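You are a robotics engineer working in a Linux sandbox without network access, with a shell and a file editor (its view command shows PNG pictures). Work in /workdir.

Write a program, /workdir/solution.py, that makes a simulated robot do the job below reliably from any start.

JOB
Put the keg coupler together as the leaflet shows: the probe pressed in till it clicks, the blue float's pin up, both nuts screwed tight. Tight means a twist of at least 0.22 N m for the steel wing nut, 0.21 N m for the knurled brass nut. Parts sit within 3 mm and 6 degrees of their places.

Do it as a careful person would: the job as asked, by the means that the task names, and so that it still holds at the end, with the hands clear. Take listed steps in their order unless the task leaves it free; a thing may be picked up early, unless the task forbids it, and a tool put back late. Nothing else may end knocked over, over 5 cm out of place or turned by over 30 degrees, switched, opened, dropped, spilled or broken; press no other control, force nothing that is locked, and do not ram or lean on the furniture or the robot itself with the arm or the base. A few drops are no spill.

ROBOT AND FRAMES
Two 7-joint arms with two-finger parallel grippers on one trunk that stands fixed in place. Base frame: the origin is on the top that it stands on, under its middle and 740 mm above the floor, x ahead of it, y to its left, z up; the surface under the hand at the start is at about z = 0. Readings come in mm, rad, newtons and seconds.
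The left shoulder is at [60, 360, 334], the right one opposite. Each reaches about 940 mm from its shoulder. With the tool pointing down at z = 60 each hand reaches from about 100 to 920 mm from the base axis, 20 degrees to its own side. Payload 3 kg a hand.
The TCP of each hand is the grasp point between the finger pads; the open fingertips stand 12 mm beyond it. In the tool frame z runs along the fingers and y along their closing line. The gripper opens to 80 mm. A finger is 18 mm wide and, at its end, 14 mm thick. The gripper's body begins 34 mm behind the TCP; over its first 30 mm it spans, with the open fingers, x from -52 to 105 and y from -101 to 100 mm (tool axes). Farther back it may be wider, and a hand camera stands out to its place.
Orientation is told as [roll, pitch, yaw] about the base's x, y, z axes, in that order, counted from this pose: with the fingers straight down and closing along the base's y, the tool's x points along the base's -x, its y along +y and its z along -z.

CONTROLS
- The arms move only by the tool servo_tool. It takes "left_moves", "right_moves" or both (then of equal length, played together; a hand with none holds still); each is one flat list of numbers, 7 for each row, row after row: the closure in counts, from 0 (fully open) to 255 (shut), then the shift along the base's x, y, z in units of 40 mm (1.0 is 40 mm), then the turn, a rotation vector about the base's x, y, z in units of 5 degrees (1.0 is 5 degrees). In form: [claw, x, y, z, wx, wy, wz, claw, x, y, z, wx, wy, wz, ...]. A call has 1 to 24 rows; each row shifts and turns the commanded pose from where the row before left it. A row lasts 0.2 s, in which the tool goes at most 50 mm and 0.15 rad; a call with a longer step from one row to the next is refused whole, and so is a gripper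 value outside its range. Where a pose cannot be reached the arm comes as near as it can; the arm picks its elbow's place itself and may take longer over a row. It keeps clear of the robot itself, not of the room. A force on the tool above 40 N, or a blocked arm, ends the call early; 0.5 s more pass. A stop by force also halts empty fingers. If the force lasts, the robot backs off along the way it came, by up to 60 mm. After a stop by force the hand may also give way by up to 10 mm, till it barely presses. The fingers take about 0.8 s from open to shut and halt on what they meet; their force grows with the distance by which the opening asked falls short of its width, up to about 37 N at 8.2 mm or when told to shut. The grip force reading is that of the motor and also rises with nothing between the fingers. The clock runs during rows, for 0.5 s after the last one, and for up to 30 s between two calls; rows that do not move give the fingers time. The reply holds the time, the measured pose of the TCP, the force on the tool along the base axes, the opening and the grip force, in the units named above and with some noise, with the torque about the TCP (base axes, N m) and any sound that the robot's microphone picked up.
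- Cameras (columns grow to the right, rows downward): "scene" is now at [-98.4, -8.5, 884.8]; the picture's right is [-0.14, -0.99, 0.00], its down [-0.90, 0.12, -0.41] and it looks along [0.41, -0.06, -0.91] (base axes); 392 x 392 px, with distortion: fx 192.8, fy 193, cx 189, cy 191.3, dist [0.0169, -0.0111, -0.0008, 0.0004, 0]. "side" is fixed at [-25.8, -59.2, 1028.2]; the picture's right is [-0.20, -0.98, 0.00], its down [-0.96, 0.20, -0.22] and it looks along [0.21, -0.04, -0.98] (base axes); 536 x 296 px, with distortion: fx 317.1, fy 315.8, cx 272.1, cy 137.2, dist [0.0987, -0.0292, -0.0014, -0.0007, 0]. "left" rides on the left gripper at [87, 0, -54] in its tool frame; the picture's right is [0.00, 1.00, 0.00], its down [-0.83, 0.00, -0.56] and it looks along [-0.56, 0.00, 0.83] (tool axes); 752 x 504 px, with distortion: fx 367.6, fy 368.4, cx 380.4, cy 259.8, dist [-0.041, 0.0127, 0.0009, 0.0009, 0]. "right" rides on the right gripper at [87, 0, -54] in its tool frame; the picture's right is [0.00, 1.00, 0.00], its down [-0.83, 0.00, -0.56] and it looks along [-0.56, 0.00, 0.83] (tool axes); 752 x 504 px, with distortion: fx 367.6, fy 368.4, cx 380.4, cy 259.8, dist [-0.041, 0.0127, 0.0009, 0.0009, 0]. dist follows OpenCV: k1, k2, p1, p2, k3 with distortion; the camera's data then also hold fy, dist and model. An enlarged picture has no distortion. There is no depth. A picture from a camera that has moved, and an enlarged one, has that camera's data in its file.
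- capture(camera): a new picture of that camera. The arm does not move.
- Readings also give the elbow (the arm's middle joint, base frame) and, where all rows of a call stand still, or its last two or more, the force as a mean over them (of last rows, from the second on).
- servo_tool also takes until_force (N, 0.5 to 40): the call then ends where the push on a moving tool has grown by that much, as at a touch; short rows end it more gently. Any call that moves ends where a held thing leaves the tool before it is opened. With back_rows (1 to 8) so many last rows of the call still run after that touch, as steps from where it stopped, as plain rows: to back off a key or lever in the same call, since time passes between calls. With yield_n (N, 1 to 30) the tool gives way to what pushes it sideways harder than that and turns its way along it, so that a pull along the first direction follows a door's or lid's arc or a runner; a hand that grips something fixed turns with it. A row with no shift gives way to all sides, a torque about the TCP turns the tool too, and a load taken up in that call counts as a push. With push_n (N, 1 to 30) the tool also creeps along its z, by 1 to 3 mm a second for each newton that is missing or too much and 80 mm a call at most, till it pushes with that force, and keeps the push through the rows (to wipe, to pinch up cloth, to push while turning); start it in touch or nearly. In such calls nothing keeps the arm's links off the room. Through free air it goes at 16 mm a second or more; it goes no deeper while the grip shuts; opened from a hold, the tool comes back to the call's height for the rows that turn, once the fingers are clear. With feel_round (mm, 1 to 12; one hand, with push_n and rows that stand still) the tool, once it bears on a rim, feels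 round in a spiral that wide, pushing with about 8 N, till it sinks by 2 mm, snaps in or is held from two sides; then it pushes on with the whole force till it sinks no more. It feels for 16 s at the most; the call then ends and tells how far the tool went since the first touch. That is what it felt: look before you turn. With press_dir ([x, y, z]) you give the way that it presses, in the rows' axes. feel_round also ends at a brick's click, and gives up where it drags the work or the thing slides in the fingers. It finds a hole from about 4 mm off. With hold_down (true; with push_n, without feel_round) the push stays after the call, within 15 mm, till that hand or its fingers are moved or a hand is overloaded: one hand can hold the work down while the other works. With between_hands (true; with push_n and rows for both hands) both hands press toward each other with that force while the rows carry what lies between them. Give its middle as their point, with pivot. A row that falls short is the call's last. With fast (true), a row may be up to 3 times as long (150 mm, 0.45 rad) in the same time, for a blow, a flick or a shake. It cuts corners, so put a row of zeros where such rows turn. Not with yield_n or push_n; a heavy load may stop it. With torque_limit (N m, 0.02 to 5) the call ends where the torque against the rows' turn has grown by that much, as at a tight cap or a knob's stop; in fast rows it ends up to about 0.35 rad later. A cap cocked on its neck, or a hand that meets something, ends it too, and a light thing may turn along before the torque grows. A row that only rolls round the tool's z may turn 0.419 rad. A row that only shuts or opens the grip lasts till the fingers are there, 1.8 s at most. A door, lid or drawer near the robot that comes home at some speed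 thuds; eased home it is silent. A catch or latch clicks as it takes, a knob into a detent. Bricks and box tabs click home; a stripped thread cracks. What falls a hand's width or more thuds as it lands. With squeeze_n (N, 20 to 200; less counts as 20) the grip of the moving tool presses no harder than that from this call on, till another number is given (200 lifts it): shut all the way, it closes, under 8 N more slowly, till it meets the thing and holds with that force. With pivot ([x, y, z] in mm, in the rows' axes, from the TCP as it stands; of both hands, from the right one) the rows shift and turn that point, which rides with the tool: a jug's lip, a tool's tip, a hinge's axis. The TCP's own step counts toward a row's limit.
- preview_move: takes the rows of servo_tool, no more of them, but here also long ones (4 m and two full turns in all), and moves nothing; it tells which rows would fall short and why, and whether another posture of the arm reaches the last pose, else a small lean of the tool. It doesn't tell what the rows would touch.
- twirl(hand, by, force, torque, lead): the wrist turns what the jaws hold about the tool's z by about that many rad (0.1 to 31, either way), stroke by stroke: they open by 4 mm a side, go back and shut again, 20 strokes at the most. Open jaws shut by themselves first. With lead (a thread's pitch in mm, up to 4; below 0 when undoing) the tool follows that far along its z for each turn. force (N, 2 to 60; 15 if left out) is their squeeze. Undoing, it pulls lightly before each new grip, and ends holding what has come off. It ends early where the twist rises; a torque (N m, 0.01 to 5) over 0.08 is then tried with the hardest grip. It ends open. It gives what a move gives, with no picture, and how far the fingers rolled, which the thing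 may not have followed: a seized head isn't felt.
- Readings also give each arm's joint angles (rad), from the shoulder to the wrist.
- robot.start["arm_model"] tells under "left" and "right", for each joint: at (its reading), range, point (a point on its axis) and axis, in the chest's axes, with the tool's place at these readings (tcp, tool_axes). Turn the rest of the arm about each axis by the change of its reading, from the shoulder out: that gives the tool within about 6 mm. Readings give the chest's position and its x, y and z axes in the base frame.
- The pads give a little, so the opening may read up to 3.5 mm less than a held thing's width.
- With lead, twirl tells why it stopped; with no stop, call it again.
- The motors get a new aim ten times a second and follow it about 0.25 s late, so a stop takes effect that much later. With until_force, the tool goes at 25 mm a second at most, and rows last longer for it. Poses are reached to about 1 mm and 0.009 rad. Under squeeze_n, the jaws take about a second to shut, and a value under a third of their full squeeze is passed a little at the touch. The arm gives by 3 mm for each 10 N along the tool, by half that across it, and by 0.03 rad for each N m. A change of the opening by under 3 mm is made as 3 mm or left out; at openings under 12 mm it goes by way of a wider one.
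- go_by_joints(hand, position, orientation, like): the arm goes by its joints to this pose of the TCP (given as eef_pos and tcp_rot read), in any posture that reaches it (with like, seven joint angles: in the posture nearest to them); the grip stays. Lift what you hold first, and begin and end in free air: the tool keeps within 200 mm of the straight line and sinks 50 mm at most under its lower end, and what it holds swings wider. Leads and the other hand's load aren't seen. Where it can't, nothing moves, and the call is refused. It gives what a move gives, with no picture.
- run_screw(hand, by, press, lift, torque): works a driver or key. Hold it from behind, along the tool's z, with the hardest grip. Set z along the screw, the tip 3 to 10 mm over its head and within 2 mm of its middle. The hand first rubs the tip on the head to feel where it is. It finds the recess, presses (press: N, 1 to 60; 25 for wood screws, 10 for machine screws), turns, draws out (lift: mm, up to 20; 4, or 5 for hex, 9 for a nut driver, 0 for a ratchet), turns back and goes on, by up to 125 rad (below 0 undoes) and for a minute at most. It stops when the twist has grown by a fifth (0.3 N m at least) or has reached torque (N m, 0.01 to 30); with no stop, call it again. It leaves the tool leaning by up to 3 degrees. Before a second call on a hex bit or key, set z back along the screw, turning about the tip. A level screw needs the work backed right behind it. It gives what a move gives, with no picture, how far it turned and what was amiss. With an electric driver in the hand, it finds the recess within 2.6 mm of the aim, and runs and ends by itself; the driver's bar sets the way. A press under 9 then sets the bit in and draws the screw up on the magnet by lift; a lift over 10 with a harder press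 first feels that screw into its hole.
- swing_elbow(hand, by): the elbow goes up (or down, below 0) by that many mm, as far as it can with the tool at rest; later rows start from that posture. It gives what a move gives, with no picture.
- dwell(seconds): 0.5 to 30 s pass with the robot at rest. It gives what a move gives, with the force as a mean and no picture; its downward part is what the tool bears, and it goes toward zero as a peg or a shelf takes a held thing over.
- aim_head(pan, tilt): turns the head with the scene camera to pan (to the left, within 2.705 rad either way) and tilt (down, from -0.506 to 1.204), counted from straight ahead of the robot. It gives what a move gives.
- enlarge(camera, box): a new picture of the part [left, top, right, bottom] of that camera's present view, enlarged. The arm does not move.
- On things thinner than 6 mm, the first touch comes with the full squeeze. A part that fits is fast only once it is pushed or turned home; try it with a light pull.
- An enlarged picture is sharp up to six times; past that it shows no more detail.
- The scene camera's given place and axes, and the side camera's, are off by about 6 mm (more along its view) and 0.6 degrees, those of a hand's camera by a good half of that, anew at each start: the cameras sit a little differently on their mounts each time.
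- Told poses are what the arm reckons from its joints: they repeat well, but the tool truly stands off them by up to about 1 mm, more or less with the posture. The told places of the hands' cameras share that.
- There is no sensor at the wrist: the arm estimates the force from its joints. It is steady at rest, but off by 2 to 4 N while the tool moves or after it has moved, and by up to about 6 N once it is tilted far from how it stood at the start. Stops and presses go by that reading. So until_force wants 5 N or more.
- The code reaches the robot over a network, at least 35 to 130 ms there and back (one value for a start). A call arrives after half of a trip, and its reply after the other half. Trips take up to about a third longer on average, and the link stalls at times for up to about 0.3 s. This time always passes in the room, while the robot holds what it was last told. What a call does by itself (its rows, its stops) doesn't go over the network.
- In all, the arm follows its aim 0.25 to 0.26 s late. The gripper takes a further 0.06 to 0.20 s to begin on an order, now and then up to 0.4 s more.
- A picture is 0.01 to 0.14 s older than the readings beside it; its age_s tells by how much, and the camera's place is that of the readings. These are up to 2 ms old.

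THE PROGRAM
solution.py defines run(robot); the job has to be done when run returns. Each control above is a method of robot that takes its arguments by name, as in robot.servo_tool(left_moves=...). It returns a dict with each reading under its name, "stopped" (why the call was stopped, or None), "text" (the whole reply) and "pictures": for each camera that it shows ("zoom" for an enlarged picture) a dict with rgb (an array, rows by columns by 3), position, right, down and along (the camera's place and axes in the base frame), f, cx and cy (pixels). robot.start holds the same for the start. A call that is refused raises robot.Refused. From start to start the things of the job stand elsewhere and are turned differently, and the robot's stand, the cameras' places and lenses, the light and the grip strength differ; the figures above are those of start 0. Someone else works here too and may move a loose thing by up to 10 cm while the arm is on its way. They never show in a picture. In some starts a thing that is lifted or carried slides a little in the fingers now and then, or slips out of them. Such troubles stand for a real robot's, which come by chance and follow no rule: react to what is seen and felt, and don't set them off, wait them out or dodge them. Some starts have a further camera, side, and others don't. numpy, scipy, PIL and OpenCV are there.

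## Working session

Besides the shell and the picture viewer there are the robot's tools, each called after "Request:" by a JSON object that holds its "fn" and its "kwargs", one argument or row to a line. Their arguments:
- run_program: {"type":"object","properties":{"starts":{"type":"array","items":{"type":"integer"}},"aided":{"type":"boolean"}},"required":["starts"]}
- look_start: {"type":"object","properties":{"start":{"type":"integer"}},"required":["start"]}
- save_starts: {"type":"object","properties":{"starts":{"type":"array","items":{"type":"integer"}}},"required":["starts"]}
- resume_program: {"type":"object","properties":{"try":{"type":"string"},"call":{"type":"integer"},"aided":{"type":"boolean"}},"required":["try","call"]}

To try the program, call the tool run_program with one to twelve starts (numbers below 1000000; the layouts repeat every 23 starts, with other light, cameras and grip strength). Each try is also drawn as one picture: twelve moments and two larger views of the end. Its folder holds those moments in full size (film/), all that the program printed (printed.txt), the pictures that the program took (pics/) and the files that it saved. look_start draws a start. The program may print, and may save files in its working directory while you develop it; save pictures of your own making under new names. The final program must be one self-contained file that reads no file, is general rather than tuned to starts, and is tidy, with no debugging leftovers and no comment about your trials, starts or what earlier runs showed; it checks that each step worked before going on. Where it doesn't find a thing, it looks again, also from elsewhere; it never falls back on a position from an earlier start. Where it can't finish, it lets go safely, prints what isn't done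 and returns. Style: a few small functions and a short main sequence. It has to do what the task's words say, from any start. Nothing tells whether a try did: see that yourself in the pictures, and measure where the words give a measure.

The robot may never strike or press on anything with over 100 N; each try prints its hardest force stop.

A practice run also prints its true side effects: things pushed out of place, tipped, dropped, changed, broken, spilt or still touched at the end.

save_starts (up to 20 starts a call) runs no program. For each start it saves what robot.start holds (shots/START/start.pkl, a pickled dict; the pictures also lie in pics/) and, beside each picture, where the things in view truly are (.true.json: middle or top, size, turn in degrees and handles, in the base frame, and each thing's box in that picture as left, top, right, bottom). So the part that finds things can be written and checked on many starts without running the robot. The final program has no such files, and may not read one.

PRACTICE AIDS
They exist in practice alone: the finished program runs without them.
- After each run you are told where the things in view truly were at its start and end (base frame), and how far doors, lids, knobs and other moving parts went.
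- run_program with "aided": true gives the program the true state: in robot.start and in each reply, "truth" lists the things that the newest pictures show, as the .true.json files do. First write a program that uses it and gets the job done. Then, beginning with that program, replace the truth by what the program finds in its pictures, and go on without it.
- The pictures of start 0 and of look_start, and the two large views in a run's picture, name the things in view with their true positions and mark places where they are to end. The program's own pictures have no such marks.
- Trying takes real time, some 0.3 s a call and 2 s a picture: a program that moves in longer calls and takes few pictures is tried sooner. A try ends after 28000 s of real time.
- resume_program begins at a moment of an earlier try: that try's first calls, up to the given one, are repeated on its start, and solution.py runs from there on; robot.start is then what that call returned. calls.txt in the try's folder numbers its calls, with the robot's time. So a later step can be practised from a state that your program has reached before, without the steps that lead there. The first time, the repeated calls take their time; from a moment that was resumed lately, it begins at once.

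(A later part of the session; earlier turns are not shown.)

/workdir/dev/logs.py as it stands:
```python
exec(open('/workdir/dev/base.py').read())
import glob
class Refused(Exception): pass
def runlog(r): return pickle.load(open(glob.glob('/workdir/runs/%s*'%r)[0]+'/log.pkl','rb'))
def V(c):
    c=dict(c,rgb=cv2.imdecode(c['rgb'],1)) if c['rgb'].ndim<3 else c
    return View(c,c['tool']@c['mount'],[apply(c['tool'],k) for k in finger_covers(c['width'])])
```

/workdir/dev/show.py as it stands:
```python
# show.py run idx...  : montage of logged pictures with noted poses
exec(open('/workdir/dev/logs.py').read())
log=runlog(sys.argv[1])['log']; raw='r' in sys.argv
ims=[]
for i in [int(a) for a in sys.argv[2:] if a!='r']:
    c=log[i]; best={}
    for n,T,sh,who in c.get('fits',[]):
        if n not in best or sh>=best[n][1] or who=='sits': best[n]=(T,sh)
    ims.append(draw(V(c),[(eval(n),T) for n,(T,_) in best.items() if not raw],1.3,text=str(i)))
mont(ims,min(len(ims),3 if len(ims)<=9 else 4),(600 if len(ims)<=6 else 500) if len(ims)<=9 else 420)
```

View /tmp/m.png

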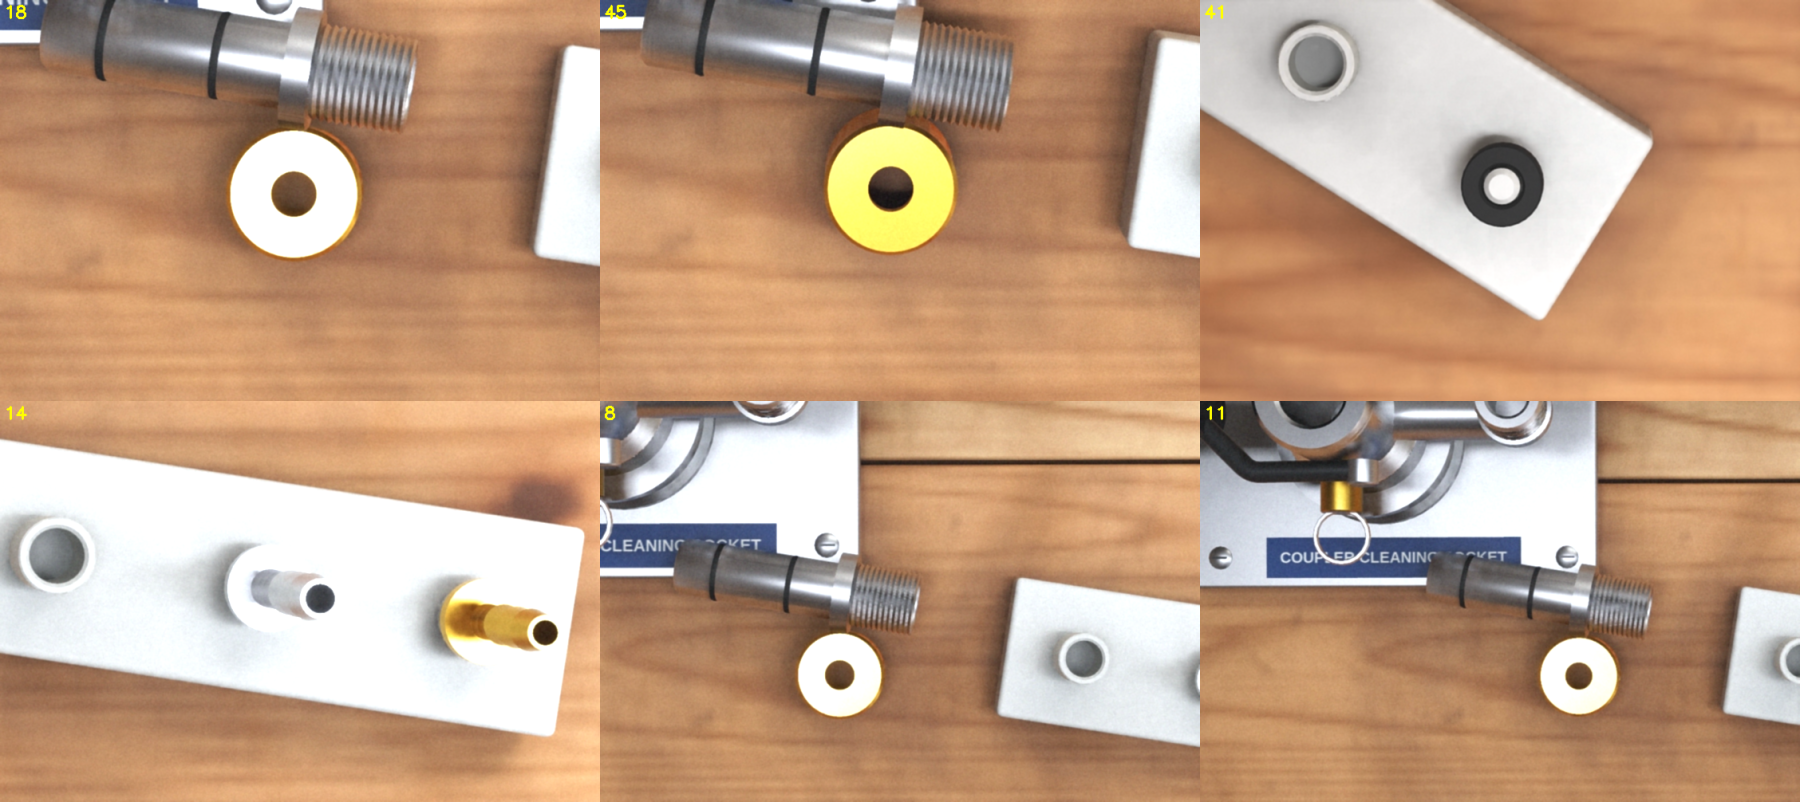

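```bash
cd /workdir/runs; echo ==1; grep -v find_part 030_start1/notes.txt | head -12 | cut -c1-220; sed -n 52,66p 030_start1/moves.txt | cut -c1-160 | head -20; echo ==9; grep -v find_part 030_start9/notes.txt | head -16 | cut -c1-220; grep -E "^c(5[6-9]|6[0-4]) " 030_start9/moves.txt | cut -c1-160; echo ==7;  grep -v find_part 030_start7/notes.txt | head -24 | cut -c1-220; grep "find_part loc PROBE" 030_start7/notes.txt | cut -c1-180
```

```text
==1
[0 c0] STEP prepare t 0
[0 c6] STEP mount PROBE t 7.5
[18 c39] find_sockets loc PORT [ 330.2 -110.     0.4][0. 0. 1.] d[-0.2  0.3  0.7] v2 0.64 p0.89 
[20 c46] find_sockets loc BORE [330.1 -50.    0.6][0. 0. 1.] d[-0.3  0.2  0.9] v2 0.55 p0.79 
[20 c46] plan take R 47.37 [144.8 235.5  17. ][ 0.04  0.37 -0.93] w 43.6 t 33.19
[21 c56] EVENT move<examine<take right hand out of reach, approached as far as the arm can: row 4 (row 4: the arm would meet the robot's body; short by 0.0 mm and 0.07 rad)
[22 c58] take loc PROBE [123.7 212.9  10.5][0.64 0.77 0.07] d[-0.3 -0.4 -0.3] v2 0.55 p0.86 err[-0.5  0.1  0.4] tilt86
[22 c64] EVENT move<take<mount stopped in row 3 (right hand): the held thing left the tool; the commanded pose is now the measured one
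[22 c64] TROUBLE stopped in row 3 (right hand): the held thing left the tool; the commanded pose is now the measured one
[22 c64] RETRY mount PROBE t 111.8
[39 c92] TROUBLE it has to be looked for
[39 c92] RETRY mount PROBE t 128.7
c76 127 r0.9 travel<go<survey l [369.7, 120.0, 326.2] w80.0 F[-1.9, 1.3, -2.6] Mz0.28 
c77 129 r0.9 travel<go<survey r [369.6, -120.1, 326.1] w80.0 F[1.3, 1.0, -1.1] Mz0.25 
c93 192 r0.9 move<recover<attempt l [369.8, 120.2, 326.4] w80.0 F[-1.3, 1.1, -2.0] Mz0.18 
c94 194 r0.6 move<recover<attempt r [369.5, -120.1, 326.2] w80.0 F[1.5, 0.9, -1.4] Mz0.23 
c95 194 r0.6 move<open<survey r [369.5, -120.1, 326.2] w80.0 F[1.5, 0.8, -1.5] Mz0.23 
c96 196 r1.7 travel<go<survey r [329.9, -229.8, 369.9] w80.0 F[0.1, 1.4, 0.1] Mz0.0 
c97 197 r1.2 move<open<survey l [369.8, 120.3, 326.4] w80.0 F[-1.2, 0.9, -2.2] Mz0.18 
c98 199 r1.3 travel<go<survey l [330.1, 230.2, 370.5] w80.0 F[-0.2, 1.0, -1.4] Mz0.06 
c101 201 r0.9 travel<go<survey l [240.6, 209.7, 326.3] w80.0 F[-0.3, 3.0, -1.6] Mz0.37 
c102 202 r0.9 travel<go<survey r [239.8, -209.6, 326.3] w80.0 F[1.9, -0.3, -0.8] Mz0.19 
c132 355 r0.8 move<recover<attempt l [240.7, 209.9, 326.3] w80.0 F[-0.4, 3.0, -1.5] Mz0.37 
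c133 356 r0.7 move<recover<attempt r [240.2, -209.4, 326.2] w80.0 F[2.1, -0.5, -0.6] Mz0.14 
c134 356 r0.5 move<open<survey r [240.2, -209.4, 326.2] w80.0 F[2.1, -0.5, -0.7] Mz0.14 
c135 358 r0.6 travel<go<survey r [329.7, -249.6, 370.0] w80.0 F[1.0, 2.0, -0.3] Mz0.01 
c136 359 r0.5 move<open<survey l [240.7, 209.9, 326.3] w80.0 F[-1.4, 2.7, -0.7] Mz0.38 
==9
[0 c0] STEP prepare t 0
[0 c5] STEP mount PROBE t 6.9
[18 c38] find_sockets loc PORT [ 379.9 -109.6    1.1][0. 0. 1.] d[-0.   1.2  1.3] v2 0.41 p0.87 
[20 c45] find_sockets loc BORE [379.9 -50.1   0.8][0. 0. 1.] d[0.3 0.7 1. ] v2 0.54 p0.78 
[20 c45] plan take R 17.75 [106.4 191.4  15.1][-0.12  0.13 -0.98] w 27.0 t 0.0
[22 c56] take loc PROBE [ 84.6 216.2   9.6][ 0.67 -0.74  0.07] d[ 0.7 -0.  -0.2] v2 0.54 p0.87 err[ 0.7 -0.9 -0.5] tilt86
[22 c62] EVENT move<take<mount stopped in row 3 (right hand): the held thing left the tool; the commanded pose is now the measured one
[22 c62] TROUBLE stopped in row 3 (right hand): the held thing left the tool; the commanded pose is now the measured one
[22 c62] RETRY mount PROBE t 112.8
[34 c85] plan take R 7.29 [112.9 164.6  17.9][-0.1   0.14 -0.98] w 36.0 t 0.0
[36 c94] take loc PROBE [ 69.2 221.7   9.9][ 0.6  -0.79  0.07] d[ 0.6 -1.3  0.1] v2 0.61 p0.87 err[ 0.6 -0.6  0.1] tilt86
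[37 c101] grip PROBE R [-70.8  -0.3  20.8][ 0.97  0.   -0.23] d[0.1 0.4 0.2] bias 0.82 w 21.6 [0.61, 0.61] err[ 0.7 -1.1  0.5] tilt86
[37 c101] plan put R 1.75 [377.5 -47.4 118.2][ 0.62 -0.75 -0.23] w 31.6 t 0
[37 c102] POSTURE off 0.27 travel<go<approach
[38 c106] grip PROBE R [-70.8  -0.   20.8][ 0.97 -0.   -0.23] d[0.  0.2 0. ] bias 0.83 w 21.6 [0.71, 0.71] err[-0.2 -0.1 -0. ] tilt0
[38 c114] insert PROBE entry 96.0 depth 41.5 off [ 0.2 -0.1] foot 41.81 calls 8
c56 104 r1.4 move<examine<take r [112.3, 185.2, 68.9] w26.9 F[0.0, -0.3, -0.5] Mz0.0 
c57 106 r1.0 move<take<mount r [110.4, 187.5, 39.4] w26.9 F[0.7, -1.2, 1.4] Mz0.06 
c58 108 r1.3 move<take<mount r [108.2, 190.5, 23.5] w26.9 F[-0.2, -0.7, 1.3] Mz-0.04 
c59 110 r0.8 move<take<mount r [106.7, 191.4, 14.0] w26.9 F[0.1, 0.0, 0.9] Mz0.07 
c60 111 r1.4 move<open<take r [106.7, 191.3, 14.0] w19.0 F[0.1, -0.1, 0.9] Mz0.06 
c61 112 r1.4 move<take<mount r [106.5, 191.5, 19.2] w19.0 F[1.0, 0.1, -0.1] Mz0.08 
c62 113 r1.3 move<take<mount r [113.4, 184.4, 73.7] w0.0 F[-0.4, 0.4, -0.7] Mz0.02 stopped in row 3 (right hand): the held thing left the tool; the commanded po
c63 114 r0.6 move<recover<attempt l [277.9, 360.4, 603.1] w50.1 F[1.3, 0.8, -0.4] Mz0.11 
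c64 115 r0.6 move<recover<attempt r [113.4, 184.4, 73.6] w0.0 F[-0.4, 0.4, -0.6] Mz0.03 
==7
[0 c0] STEP prepare t 0
[0 c4] STEP mount PROBE t 3.7
[0 c7] TROUBLE the right arm has no posture for a pose
[0 c7] RETRY mount PROBE t 6.6
[0 c10] TROUBLE the right arm has no posture for a pose
[0 c10] RETRY mount PROBE t 9.5
[23 c48] find_sockets loc PORT [ 330.  -110.     0.3][0. 0. 1.] d[ 0.5  1.5 -0.3] v2 0.65 p0.89 
[25 c55] find_sockets loc BORE [329.9 -49.9   0.8][0. 0. 1.] d[0.  1.7 0.2] v2 0.55 p0.83 
[25 c55] TROUBLE it has to be looked for
[25 c55] RETRY mount PROBE t 110.5
[37 c76] plan take R 14.6 [356.1 126.9  14.8][ 0.  0. -1.] w 34.0 t 0.0
[39 c86] take loc PROBE [344.4 145.1  10.4][ 0.55 -0.83  0.07] d[-0.   0.8 -0.2] v2 0.54 p0.83 err[-0.5  1.1  0.2] tilt86
[40 c93] grip PROBE R [-21.   -0.1   4.7][ 1.   -0.   -0.08] d[-0.1 -0.4 -0. ] bias -0.27 w 18.6 [0.57, 0.57] err[-0.6  0.5  0.6] tilt86
[40 c93] plan lay R 0.37 [403.9 173.3  15.1][ 0.  0. -1.] w 32.6 t 0
[40 c99] plan take R 6.15 [444.  139.8  19. ][ 0.  0. -1.] w 36.0 t 0.0
[42 c107] take loc PROBE [388.3 186.6  10.4][ 0.77 -0.64  0.07] d[ 0.2  0.2 -0.5] v2 0.56 p0.81 err[-0.5  0.8  0.1] tilt86
[43 c114] grip PROBE R [-72.3  -0.2   8.2][ 1.   -0.   -0.07] d[-0.1 -0.1 -0.2] bias 0.14 w 21.3 [0.6, 0.6] err[-0.5  0.7  0.8] tilt87
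[43 c114] plan put R 2.76 [327.5 -48.2 117.2][ 0.77 -0.64 -0.07] w 31.3 t 0
[44 c119] grip PROBE R [-72.4   0.1   7.8][ 1.   -0.   -0.07] d[-0.1  0.1 -0.2] bias 0.2 w 21.3 [0.65, 0.65] err[-0.7  0.9  0.6] tilt1
[44 c127] insert PROBE entry 96.0 depth 41.5 off [0.  0.2] foot 41.12 calls 8
[46 c141] sits fit PROBE.crown [330.2 -49.4  41.8][-0. -0.  1.] d[-0. -0. -0.] v2 0.54 p0.87 err[ 0.1 -0.4  0.8] tilt0
[46 c141] STEP press PROBE t 261.8
[46 c143] plan push L 0.03 [329.9 -49.9 140.8][ 0.  0. -1.] w 0 t 0
[46 c148] EVENT move<push<press heard: snap
[9 c27] find_part loc PROBE [-65.6  -0.6   8.2][ 1.   -0.05  0.07] d[-4.4 -7.8 -0.2] v1 0.22 p0.88 err[-391.7 -111.7   -1.8] tilt86
[9 c27] find_part loc PROBE [-8.8 19.6  0. ][0. 0. 1.] d[10.6 14.5  0. ] v1 0.13 p0.86 err[-376.8  -89.4   29. ] tilt86
[10 c28] find_part loc PROBE [-65.1  -0.6   9.2][ 1.   -0.03  0.08] d[ 2.9 -8.9 -0.1] v1 0.21 p0.89 err[-391.3 -110.9   -0.4] tilt86
[10 c28] find_part loc PROBE [-8.8 19.5  0. ][0. 0. 1.] d[17.3 12.4  0. ] v1 0.12 p0.86 err[-376.8  -89.5   29. ] tilt86
[11 c29] find_part loc PROBE [ -19.6 -289.1    0. ][0. 0. 1.] d[-1.7 -0.4 -0. ] v1 0.16 p0.91 err[-387.6 -398.1   29. ] tilt86
[11 c29] find_part loc PROBE [  35.  -293.7   10.1][-1.   -0.01  0.07] d[11.  -5.5  0. ] v1 0.2 p0.92 err[-374.9 -403.2    0. ] tilt86
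[12 c30] find_part loc PROBE [260.5 121.    0.1][0. 0. 1.] d[-0.7 -0.5 -0. ] v1 0.14 p0.78 err[-107.5   12.    29.1] tilt86
[12 c30] find_part loc PROBE [282.5 115.7  10.1][-0.95 -0.31  0.07] d[-18.5 -18.7  -0.2] v1 0.07 p0.40 err[-125.3   -6.3   -0.2] tilt86
[13 c31] find_part loc PROBE [351.  -39.5  20. ][-0.91 -0.41  0.05] d[ 0.6 -4.8  0.2] v1 0.18 p0.87 err[ -55.2 -165.8    8.9] tilt86
[13 c31] find_part loc PROBE [328.5 -55.8   8. ][0. 0. 1.] d[16.2 -3.7 -0. ] v1 0.13 p0.60 err[ -39.5 -164.8   37. ] tilt86
[14 c32] find_part loc PROBE [352.2 -44.   20.6][-0.98 -0.21  0.03] d[-0.5 -0.1  0.3] v1 0.17 p0.87 err[ -56.8 -161.8    9. ] tilt86
[14 c32] find_part loc PROBE [327.3 -60.6   8. ][0. 0. 1.] d[15.6 -7.9  0. ] v1 0.12 p0.47 err[ -40.7 -169.6   37. ] tilt86
[30 c69] find_part loc PROBE [344.7 144.4  10.3][ 0.54 -0.84  0.07] d[ 1.2 -0.2 -0.3] v1 0.67 p0.89 err[-0.5  0.3  0.4] tilt86
[30 c69] find_part loc PROBE [367.  109.7   0. ][0. 0. 1.] d[0.7 0.2 0. ] v1 0.15 p0.80 err[-1.   0.7 29. ] tilt86
```

```bash
cd /workdir/runs; grep -E "^c(5[6-9]|6[0-6]) " 030_start1/moves.txt | cut -c1-160; ls 030_start1 030_start1/film; cd ../dev;  OMP_NUM_THREADS=1 python3 show.py 030_start1 20 21 22 24 0 4
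```

```text
c56 101 r1.2 move<examine<take r [142.9, 214.5, 68.0] w44.0 F[0.4, 1.1, 0.5] Mz0.33 right hand out of reach, approached as far as the arm can: row 4 (row 4: the
c58 103 r1.0 move<examine<take r [143.0, 214.9, 68.0] w44.0 F[-0.1, 1.4, 1.6] Mz0.32 
c59 105 r1.8 move<take<mount r [143.4, 225.1, 39.9] w44.0 F[1.1, -0.2, 1.0] Mz0.3 
c60 107 r1.4 move<take<mount r [143.3, 232.7, 23.8] w44.0 F[1.2, 0.5, 0.2] Mz0.28 
c61 108 r1.0 move<take<mount r [144.5, 234.9, 16.5] w44.0 F[0.9, 0.5, 0.7] Mz0.28 
c62 110 r1.4 move<open<take r [144.5, 234.9, 16.5] w18.9 F[0.9, 0.6, 0.8] Mz0.3 
c63 110 r0.7 move<take<mount r [144.5, 234.8, 21.5] w18.9 F[1.2, 0.5, -0.5] Mz0.22 
c64 112 r1.3 move<take<mount r [141.5, 214.5, 72.3] w0.0 F[1.4, -0.4, -0.1] Mz0.35 stopped in row 3 (right hand): the held thing left the tool; the commanded po
c65 113 r1.0 move<recover<attempt l [278.2, 359.8, 603.2] w49.9 F[-0.3, 1.4, -2.1] Mz0.06 
c66 114 r0.9 move<recover<attempt r [141.5, 214.5, 72.2] w0.0 F[1.4, -0.4, -0.1] Mz0.35 
030_start1:
c0.pkl
c131.pkl
c156.pkl
c195.pkl
c229.pkl
c256.pkl
c288.pkl
c6.pkl
c64.pkl
c92.pkl
calls.txt
film
film.png
log.pkl
moves.txt
notes.txt
pics
printed.txt
solution.py

030_start1/film:
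00_0s.png
01_36s.png
02_65s.png
03_93s.png
04_119s.png
05_186s.png
06_249s.png
07_350s.png
08_462s.png
09_601s.png
10_745s.png
11_892s.png
```

View /tmp/m.png

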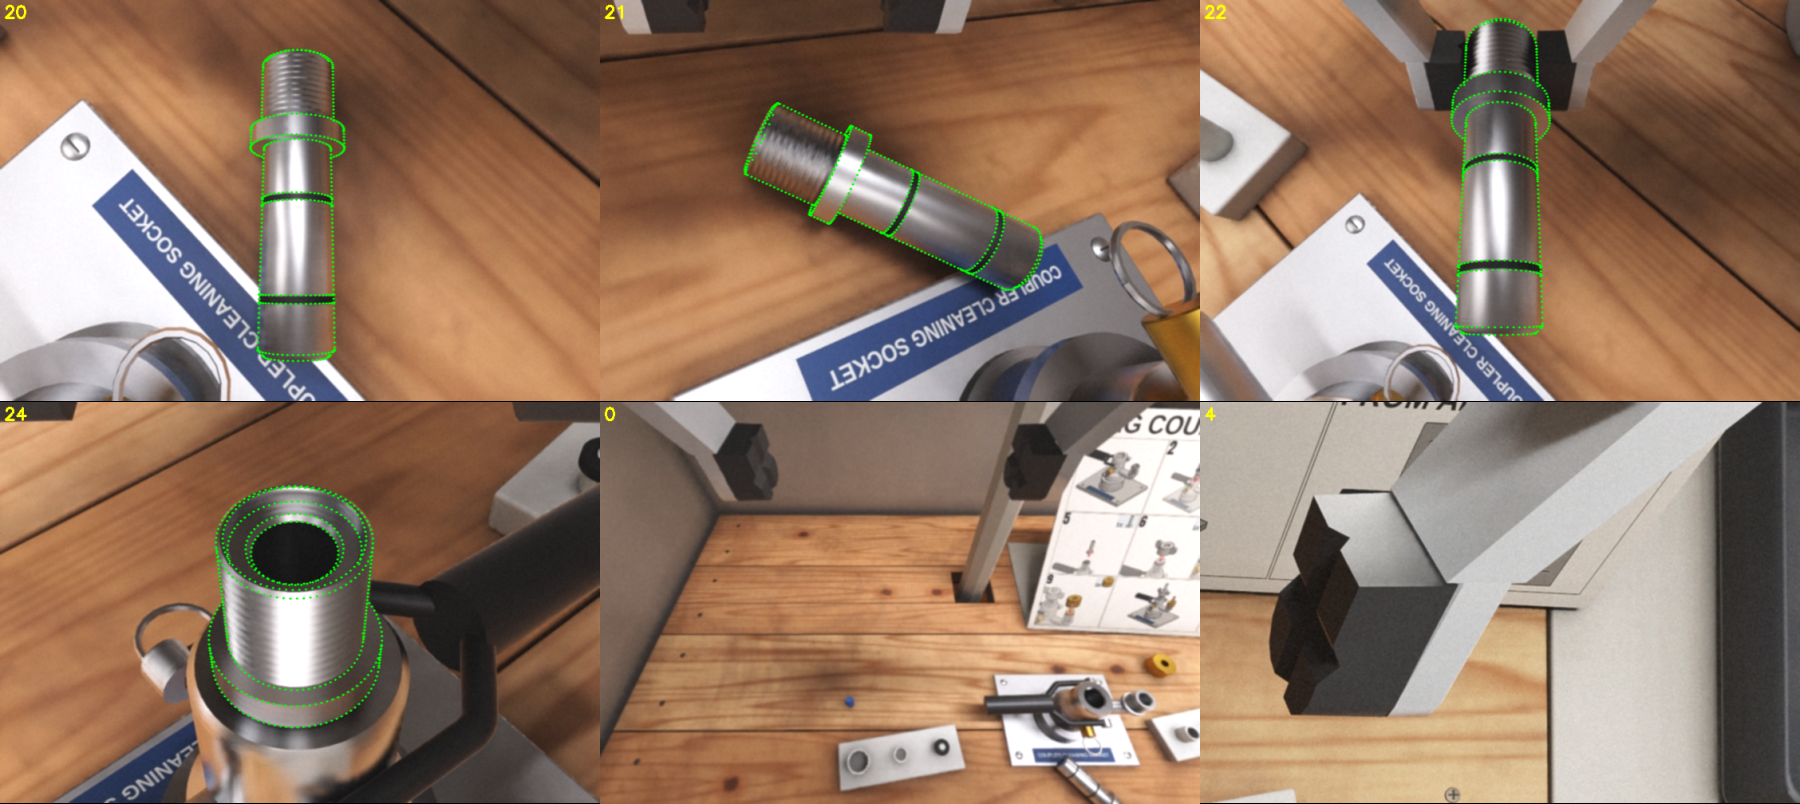

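```bash
cd /workdir/dev; sed -i "s|glob.glob('/workdir/runs/%s\*'%r)\[0\]|sorted(glob.glob('/workdir/runs/%s*'%r))[0]|" logs.py; sed -i 's|ls -d \$1\*)|ls -d $1* \| head -1)|' res; cat res logs.py | head -9; OMP_NUM_THREADS=1 python3 show.py 030_start1 20 21 22 24 70 72
```

```text
#!/bin/sh
# res RUN CALL STEP PART
cd /workdir/dev; d=$(cd ../runs; ls -d $1* | head -1); echo "RESUME=['$d/c$2.pkl',('$3','$4')]" > /tmp/res.py; shift 4; ./mk x_log.py /tmp/res.py x_res.py "$@"
exec(open('/workdir/dev/base.py').read())
import glob
class Refused(Exception): pass
def runlog(r): return pickle.load(open(sorted(glob.glob('/workdir/runs/%s*'%r))[0]+'/log.pkl','rb'))
def V(c):
    c=dict(c,rgb=cv2.imdecode(c['rgb'],1)) if c['rgb'].ndim<3 else c
```

View /tmp/m.png

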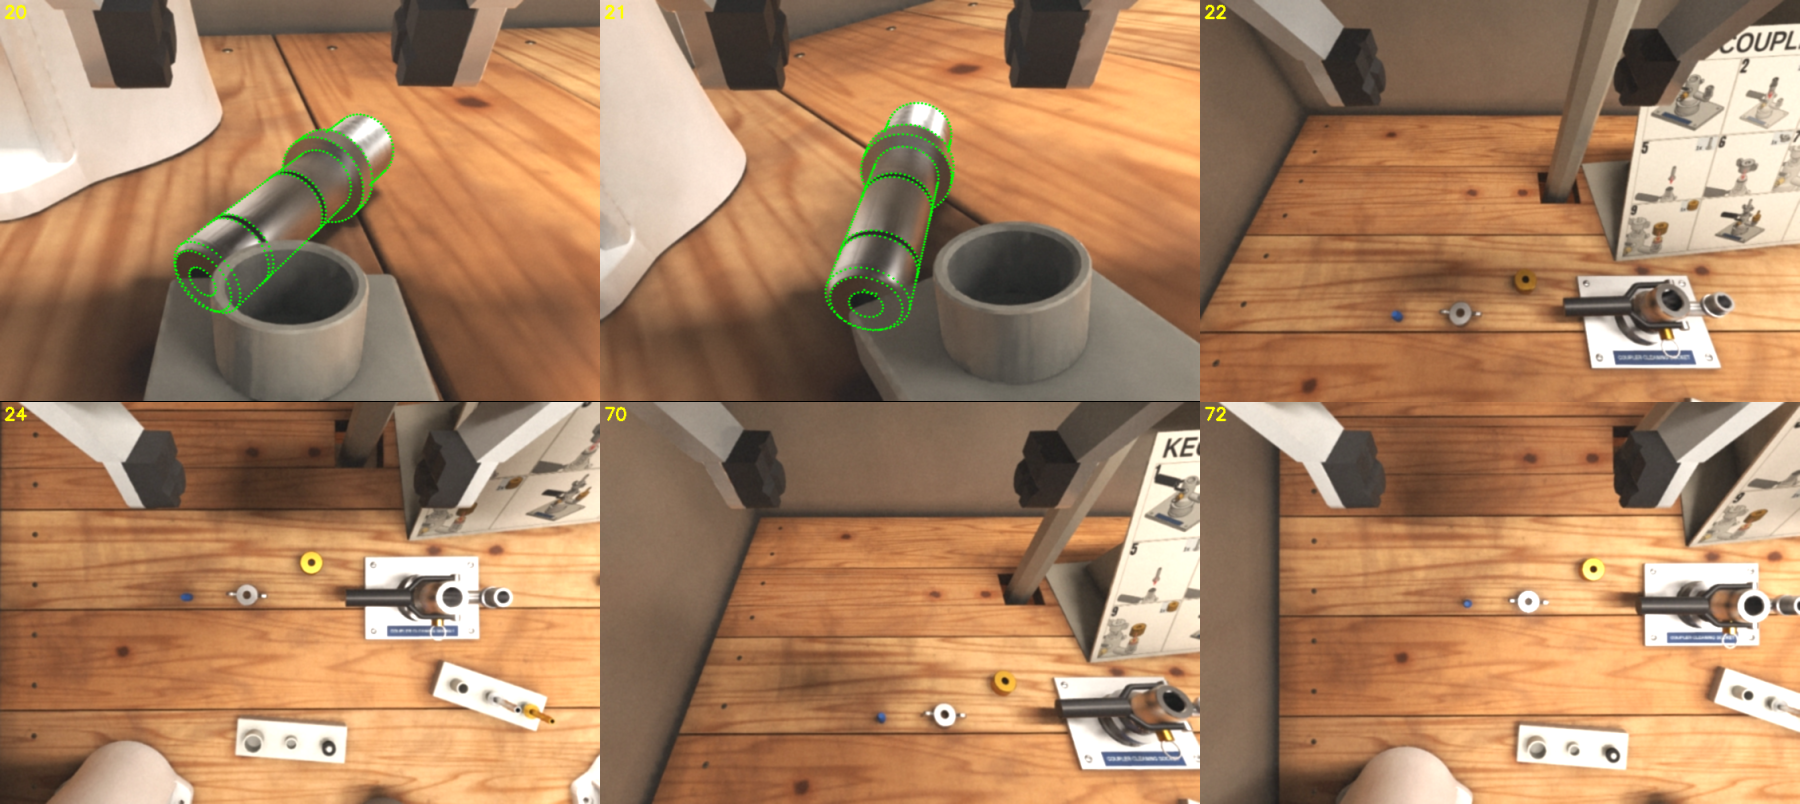

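View /workdir/runs/030_start1/film.png

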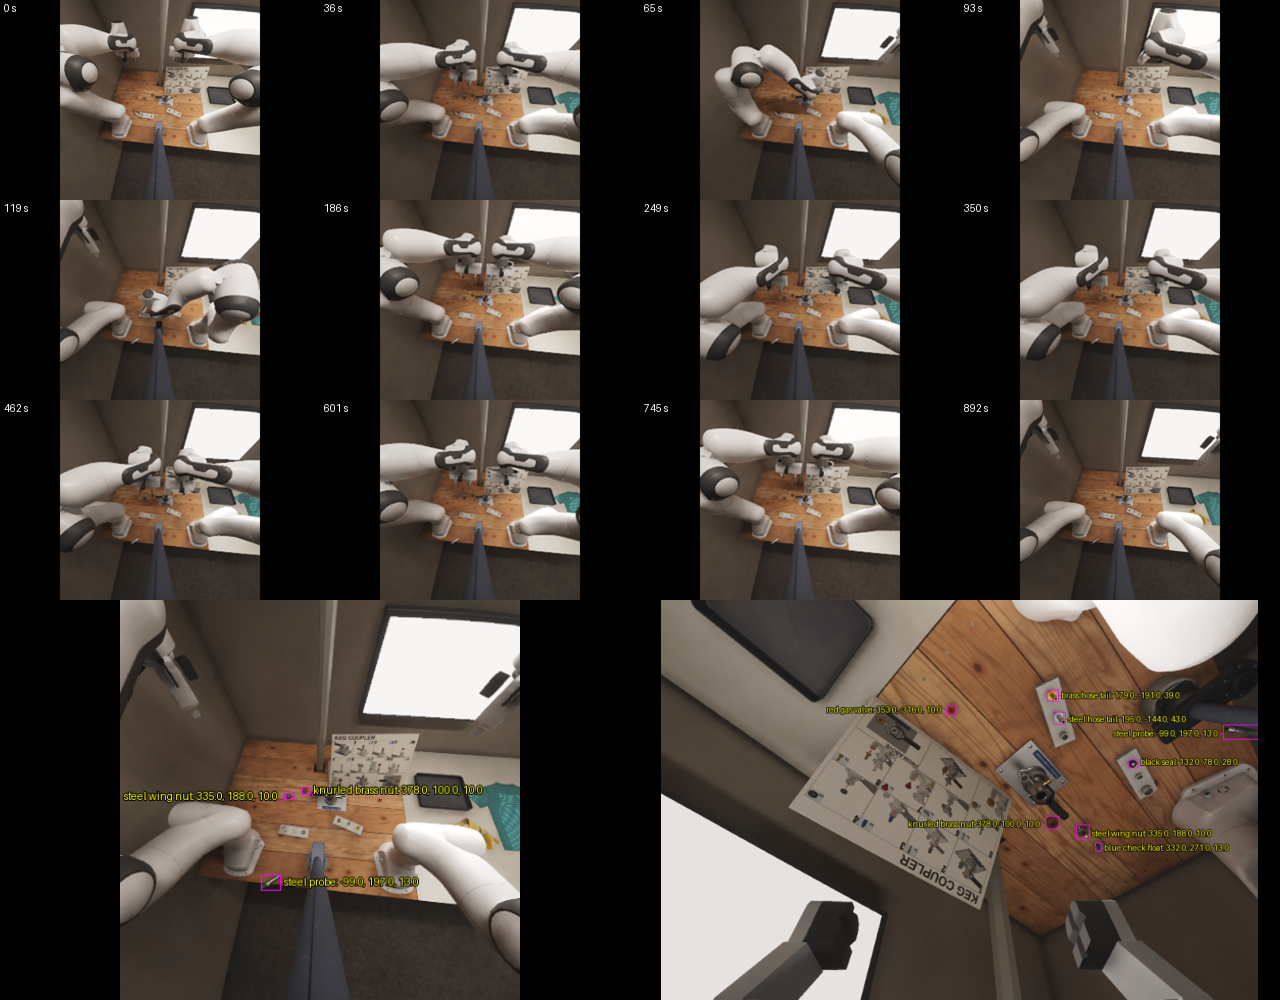

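```bash
cd /workdir/runs; for f in */moves.txt; do grep -B3 "left the tool" $f | cut -c1-120 | sed "s|^|$(dirname $f) |"; done; echo; grep -h "grip PROBE" */notes.txt | awk '{print $0}' | cut -c1-130 | grep -E "w (18|19)\." | head -20
```

```text
027_start11 c58 97 r1.2 take<mount<attempt r [113.4, 118.7, 43.1] w51.2 F[0.2, 1.9, 2.0] Mz0.08 
027_start11 c59 98 r1.1 take<mount<attempt r [110.4, 119.2, 26.8] w51.2 F[0.4, 3.1, 2.3] Mz0.07 
027_start11 c60 100 r1.0 take<mount<attempt r [108.7, 118.2, 18.3] w51.2 F[0.5, 2.3, 1.4] Mz0.04 
027_start11 c61 101 r0.8 open<take<mount r [108.9, 118.5, 18.4] w0.0 F[0.1, 1.4, 1.3] Mz-0.1 stopped in row 2 (right hand): the held
027_start11 --
027_start11 c310 486 r1.0 open<take<mount r [334.5, 181.3, 18.5] w29.0 F[0.6, 1.3, 0.8] Mz0.08 
027_start11 c311 487 r0.8 take<mount<attempt r [334.6, 181.4, 23.4] w29.0 F[0.5, 1.2, -1.0] Mz-0.13 
027_start11 c312 488 r1.0 take<mount<attempt r [334.3, 180.8, 80.0] w29.0 F[0.0, 1.6, -0.3] Mz-0.03 
027_start11 c314 491 r1.5 travel<go<approach r [347.5, 111.7, 195.9] w0.0 F[0.0, 1.6, 1.5] Mz-0.1 heard: thud | stopped (right hand)
027_start4 c404 694 r1.7 open<tighten<attempt r [379.1, -50.1, 135.2] w54.2 F[-0.7, 1.1, -0.2] Mz-0.1 
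027_start4 c405 696 r2.2 tighten<attempt<run r [379.4, -50.2, 135.5] w54.2 F[-0.2, -0.3, -0.3] Mz-0.21 
027_start4 c406 697 r2.1 tighten<attempt<run r [379.9, -50.4, 135.9] w54.2 F[0.0, 0.8, -0.3] Mz-0.17 
027_start4 c407 699 r2.0 tighten<attempt<run r [378.9, -50.5, 136.7] w29.8 F[0.6, 0.0, -0.1] Mz-0.15 stopped in row 5 (right hand):
030_start1 c61 108 r1.0 move<take<mount r [144.5, 234.9, 16.5] w44.0 F[0.9, 0.5, 0.7] Mz0.28 
030_start1 c62 110 r1.4 move<open<take r [144.5, 234.9, 16.5] w18.9 F[0.9, 0.6, 0.8] Mz0.3 
030_start1 c63 110 r0.7 move<take<mount r [144.5, 234.8, 21.5] w18.9 F[1.2, 0.5, -0.5] Mz0.22 
030_start1 c64 112 r1.3 move<take<mount r [141.5, 214.5, 72.3] w0.0 F[1.4, -0.4, -0.1] Mz0.35 stopped in row 3 (right hand): the he
030_start11 c187 300 r3.1 travel<go<approach r [407.4, 109.1, 156.2] w16.2 F[-0.7, 0.2, 0.2] Mz-0.08 
030_start11 c188 302 r1.9 travel<go<approach r [330.6, -50.7, 179.1] w16.2 F[1.4, 2.2, 0.0] Mz0.15 
030_start11 c189 303 r1.0 move<approach<put r [330.9, -51.0, 178.4] w16.2 F[0.7, 2.1, 0.3] Mz0.02 
030_start11 c191 305 r2.5 move<examine<check_base r [331.4, -50.8, 178.0] w15.5 F[-0.8, 1.6, -0.1] Mz-0.05 stopped in row 9 (right h
030_start9 c59 110 r0.8 move<take<mount r [106.7, 191.4, 14.0] w26.9 F[0.1, 0.0, 0.9] Mz0.07 
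030_start9 c60 111 r1.4 move<open<take r [106.7, 191.3, 14.0] w19.0 F[0.1, -0.1, 0.9] Mz0.06 
030_start9 c61 112 r1.4 move<take<mount r [106.5, 191.5, 19.2] w19.0 F[1.0, 0.1, -0.1] Mz0.08 
030_start9 c62 113 r1.3 move<take<mount r [113.4, 184.4, 73.7] w0.0 F[-0.4, 0.4, -0.7] Mz0.02 stopped in row 3 (right hand): the he

[25 c62] grip PROBE L [-20.8  -0.    4.8][ 1.   -0.   -0.07] d[-0.2  0.6 -0.3] bias 0.11 w 18.7 [0.68] err[ 0.4 -0.1  0.9] tilt86
[23 c60] grip PROBE L [-20.7   0.1   5.1][ 1.   -0.   -0.07] d[ 0.4 -0.3  0.5] bias -1.7 w 18.7 [0.67, 0.67] err[ 0.6 -1.4 -0.4] t
[40 c93] grip PROBE R [-21.   -0.1   4.7][ 1.   -0.   -0.08] d[-0.1 -0.4 -0. ] bias -0.27 w 18.6 [0.57, 0.57] err[-0.6  0.5  0.6] 
```

```bash
cd /workdir/runs; echo ==2; grep -v find_part 030_start2/notes.txt | sed -n '/STEP tighten WING/,$p' | cut -c1-200; cd ../dev; ./tw 030_start2 374 392; echo; ./tw 030_start2 728 742
```

```text
==2
[62 c307] STEP tighten WING_NUT t 492.8
[62 c309] plan tighten L 7.0 [329.9 -50.1 136.5][ 0.  0. -1.] w 76 t 180
[62 c311] POSTURE off 0.16 travel<go<approach
[62 c386] EVENT move<open<wind stopped in row 1 (left hand): the force on the tool passed its limit at 40 N (the readings are from after the stop); the commanded pose is now the measured one
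[62 c386] TROUBLE stopped in row 1 (left hand): the force on the tool passed its limit at 40 N (the readings are from after the stop); the commanded pose is now the measured one
[62 c386] RETRY tighten WING_NUT t 629.7
[64 c396] sits fit WING_NUT [329.8 -50.1 116.2][-0. -0.  1.] d[ 0.  0. -0.] v2 0.49 p0.80 err[-0.2 -0.1 -1.1] tilt0
[64 c396] plan tighten L 7.37 [329.9 -50.1 136.5][ 0.  0. -1.] w 76 t 180
[64 c397] POSTURE off 0.2 travel<go<approach
[66 c418] sits fit WING_NUT [329.9 -50.3 116.2][ 0. -0.  1.] d[-0.  0. -0.] v2 0.49 p0.80 err[-0.1 -0.3 -1.1] tilt0
[66 c418] STEP mount VALVE t 681.2
[66 c420] plan take R 32.26 [232.2 -40.1  15. ][ 0.35 -0.68 -0.64] w 33.0 t 0.0
[67 c431] take loc VALVE [234.8 -46.2  20.1][ 0. -0. -1.] d[-0.6  0.   0.1] v1 0.8 p0.90 err[-0.2 -0.2  0.1] tilt180
[68 c438] grip VALVE R [ 8.5 -0.9  1.9][-0.77  0.07  0.63] d[-0.1 -0.5 -0.1] bias -1.05 w 17.8 [0.45, 0.36] err[-0.9  0.3 -1.3] tilt176
[68 c438] plan lay R 22.79 [436.8 161.3  18.8][ 0.47 -0.17 -0.87] w 31.8 t 0
[68 c445] TROUBLE it has to be looked for
[68 c445] RETRY mount VALVE t 737.4
[82 c468] plan take L 4.91 [443.  158.6  18.9][-0.16  0.06 -0.98] w 33.0 t 0.0
[84 c479] take loc VALVE [426.5 165.3   3. ][ 0.86 -0.31  0.42] d[-0.1  0.9  0.3] v2 0.56 p0.50 err[ 0.  -0.7  0.2] tilt65
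[85 c486] TROUBLE it is not properly in the fingers
[85 c486] grip VALVE L [-14.6  -0.3  19.1][ 0.82  0.   -0.57] d[0. 0. 0.] bias 0 w 18.0 [0.1, 0.12] err[-0.   0.3  1. ] tilt66
[85 c486] RETRY mount VALVE t 814.5
[85 c488] plan lay L 3.27 [446.6 162.7  23.6][-0.76 -0.28 -0.59] w 31.8 t 0
[85 c495] plan take R 1.83 [440.5 160.3  28.5][ 0.  0. -1.] w 33.0 t 0.0
[87 c506] take loc VALVE [439.7 160.5  -0.2][-0.02 -0.01  1.  ] d[-1.1  0.1 -2.2] v2 0.51 p0.77 err[-0.5 -0.6 -0.2] tilt0
[88 c513] grip VALVE R [-0.9  0.2 27.2][-0.   -0.01 -1.  ] d[-0.3  0.3 -0.4] bias -1.06 w 16.7 [0.57, 0.57] err[-0.1 -0.3 -0.4] tilt0
[88 c513] plan put R 6.33 [ 329.9 -111.2  105.2][ 0.01  0.   -1.  ] w 26.7 t 0
[90 c522] check_base fit PORT [ 329.5 -109.8   -0.2][ 0. -0.  1.] d[-0.3  0.6 -0.2] v2 0.68 p0.92 
[91 c523] grip VALVE R [-0.9  0.1 27.2][-0.   -0.01 -1.  ] d[-0.  0. -0.] bias -0.88 w 16.7 [0.53, 0.53] err[-0.1 -0.2  0.3] tilt0
[91 c528] insert VALVE entry 90.0 depth 75.0 off [0.6 0.4] foot 74.83 calls 5
[93 c542] sits fit VALVE.crown [ 330.4 -110.3   75.8][0.   0.01 1.  ] d[ 0. -0.  0.] v2 0.64 p0.68 err[ 0.4 -0.2  0.8] tilt0
[93 c542] STEP mount BRASS_TAIL t 910.4
[93 c544] plan take L 3.14 [ 274.2 -305.6   49. ][ 0.  0. -1.] w 23.2 t 0.0
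[95 c552] take loc BRASS_TAIL [ 273.8 -306.6   21.4][0. 0. 1.] d[-0.4 -1.1  0.4] v2 0.36 p0.34 err[-0.2 -0.6  1.2] tilt0
[96 c559] grip BRASS_TAIL L [ 0.2  0.1 27.7][ 0. -0. -1.] d[-0.3  0.6 -0.5] bias 0.63 w 7.9 [0.56, 0.56] err[-0.  -0.1  0.8] tilt0
[96 c559] plan put L 0.73 [ 330.1 -110.4  121.7][ 0.  0. -1.] w 17.9 t 0
[98 c566] check_base fit VALVE.crown [ 330.4 -109.9   75.9][ 0.   -0.01  1.  ] d[0.1 0.2 0. ] v2 0.55 p0.69 err[0.4 0.1 0.9] tilt0
[99 c567] grip BRASS_TAIL L [ 0.1  0.  27.7][ 0.01  0.   -1.  ] d[-0. -0. -0.] bias 0.63 w 7.9 [0.49, 0.49] err[-0.1 -0.5  1. ] tilt1
[99 c571] insert BRASS_TAIL entry 95.86 depth 91.0 off [0.3 0.1] foot 91.94 calls 4
[101 c580] sits fit BRASS_TAIL.crown [ 330.6 -109.9   91.6][0. 0. 1.] d[0. 0. 0.] v2 0.51 p0.47 err[-0.3 -0.8  1.3] tilt0
[101 c580] STEP mount BRASS_NUT t 967.2
[101 c582] plan take L 1.28 [ 365.  -237.3   19. ][ 0.  0. -1.] w 45.0 t 0.0
[103 c590] take loc BRASS_NUT [ 364.3 -238.6    0.8][0. 0. 1.] d[-0.6 -1.2  0.8] v2 0.54 p0.58 err[-0.7 -0.6  0.5] tilt0
[104 c597] grip BRASS_NUT L [-0.2 -0.  19.6][-0.    0.01 -1.  ] d[-0.2 -0.1 -0.2] bias -0.77 w 30.4 [0.56, 0.56] err[0.  0.  1.2] tilt1
[104 c597] plan put L 1.55 [ 330.7 -109.5  110.1][ 0.   -0.01 -1.  ] w 40.4 t 0
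[106 c604] check_base fit BRASS_TAIL.crown [ 330.5 -109.9   91.3][0. 0. 1.] d[-0.2 -0.1 -0.2] v2 0.54 p0.51 err[-0.5 -0.9  1.1] tilt0
[107 c605] grip BRASS_NUT L [-0.2 -0.  19.6][-0.    0.01 -1.  ] d[-0. -0. -0.] bias -0.68 w 30.4 [0.63, 0.63] err[-0.  -0.3  0.7] tilt0
[107 c612] insert BRASS_NUT entry 128.8 depth 87.5 off [-0.4 -0.2] foot 88.73 calls 7
[109 c621] sits fit BRASS_NUT [ 329.7 -110.3   87.9][ 0.01 -0.    1.  ] d[-0.1 -0.  -0. ] v2 0.47 p0.64 err[-0.2 -0.3  0.6] tilt0
[109 c621] STEP tighten BRASS_NUT t 1029.4
[109 c623] plan tighten L 11.29 [ 329.7 -109.8  105. ][ 0.  0. -1.] w 44 t 60
[109 c738] EVENT move<open<wind stopped in row 1 (left hand): the force on the tool passed its limit at 40 N (the readings are from after the stop); the commanded pose is now the measured one
[109 c738] TROUBLE stopped in row 1 (left hand): the force on the tool passed its limit at 40 N (the readings are from after the stop); the commanded pose is now the measured one
[109 c738] RETRY tighten BRASS_NUT t 1211.6
[111 c749] sits fit BRASS_NUT [ 330.  -110.3   82.8][-0.  0.  1.] d[-0. -0.  0.] v2 0.5 p0.61 err[-0.  -0.2  0.6] tilt0
[111 c749] plan tighten L 14.17 [ 329.7 -109.8  105. ][ 0.  0. -1.] w 44 t 60
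[113 c770] sits fit BRASS_NUT [ 329.8 -110.1   82.6][ 0. -0.  1.] d[-0.  0. -0.] v2 0.51 p0.68 err[-0.1 -0.2  0.4] tilt0
[113 c770] STEP finish t 1269.1
[113 c776] END real 1565.3 cpu 155.18 robot 1279.4 {'servo_tool': [518.0, 831.0], 'go_by_joints': [145.0, 210.0], 'capture': [8.0, 8.0], 'enlarge': [105.0, 129.0]}
c374 z136.6 w28.6 F 0 0 -1 Mz0.06 	c375 z136.5 w28.6 F 0 0 0 Mz0.07 	c376 z136.4 w28.4 F -1 1 1 Mz-0.1 
c377 z136.7 w75.5 F -1 0 -1 Mz-0.07 	c378 z137.7 w75.5 F -1 0 0 Mz0.01 	c379 z136.7 w75.5 F 0 0 0 Mz0.11 
c380 z136.6 w28.4 F 0 0 0 Mz0.09 	c381 z136.5 w28.4 F 0 0 0 Mz-0.09 	c382 z136.3 w28.4 F 3 0 0 Mz0.18 
c383 z136.2 w28.4 F 2 1 0 Mz-0.05 	c384 z136.2 w28.4 F 0 0 0 Mz-0.28 stopped	c385 z136.2 w28.4 F 0 0 0 Mz-0.14 stopped
c386 z136.2 w68.4 F 0 0 -1 Mz-0.01 stopped	c387 z136.3 w75.7 F 0 0 -1 Mz0.0 	c388 z181.1 w75.7 F -1 0 -2 Mz0.16 
c389 z602.9 w38.5 F 1 -1 0 Mz0.03 	c390 z180.9 w49.7 F -1 0 -2 Mz0.15 	c391 z170.7 w49.7 F 0 1 0 Mz-0.02 
c392 z170.8 w49.7 F 0 1 0 Mz-0.08 		

c728 z105.3 w43.8 F -1 1 -1 Mz0.08 	c729 z105.3 w29.7 F -2 0 -1 Mz0.11 	c730 z105.0 w29.5 F 0 0 -1 Mz0.07 
c731 z104.9 w29.5 F 1 0 0 Mz-0.02 	c732 z104.8 w43.6 F 0 0 0 Mz-0.05 	c733 z105.1 w43.6 F 0 1 -2 Mz0.12 
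c734 z104.9 w43.6 F 0 1 -1 Mz0.05 	c735 z104.9 w29.5 F 2 2 -1 Mz-0.07 	c736 z104.8 w29.5 F 0 0 -1 Mz-0.01 
c737 z104.6 w29.5 F 1 -1 0 Mz0.16 	c738 z104.8 w34.5 F -1 0 -1 Mz0.01 stopped	c739 z104.8 w44.4 F -1 0 -1 Mz0.01 
c740 z149.7 w44.4 F 0 0 -3 Mz0.05 	c741 z603.2 w26.4 F 0 -2 0 Mz0.06 	c742 z149.6 w50.6 F 0 0 -3 Mz0.05 
```

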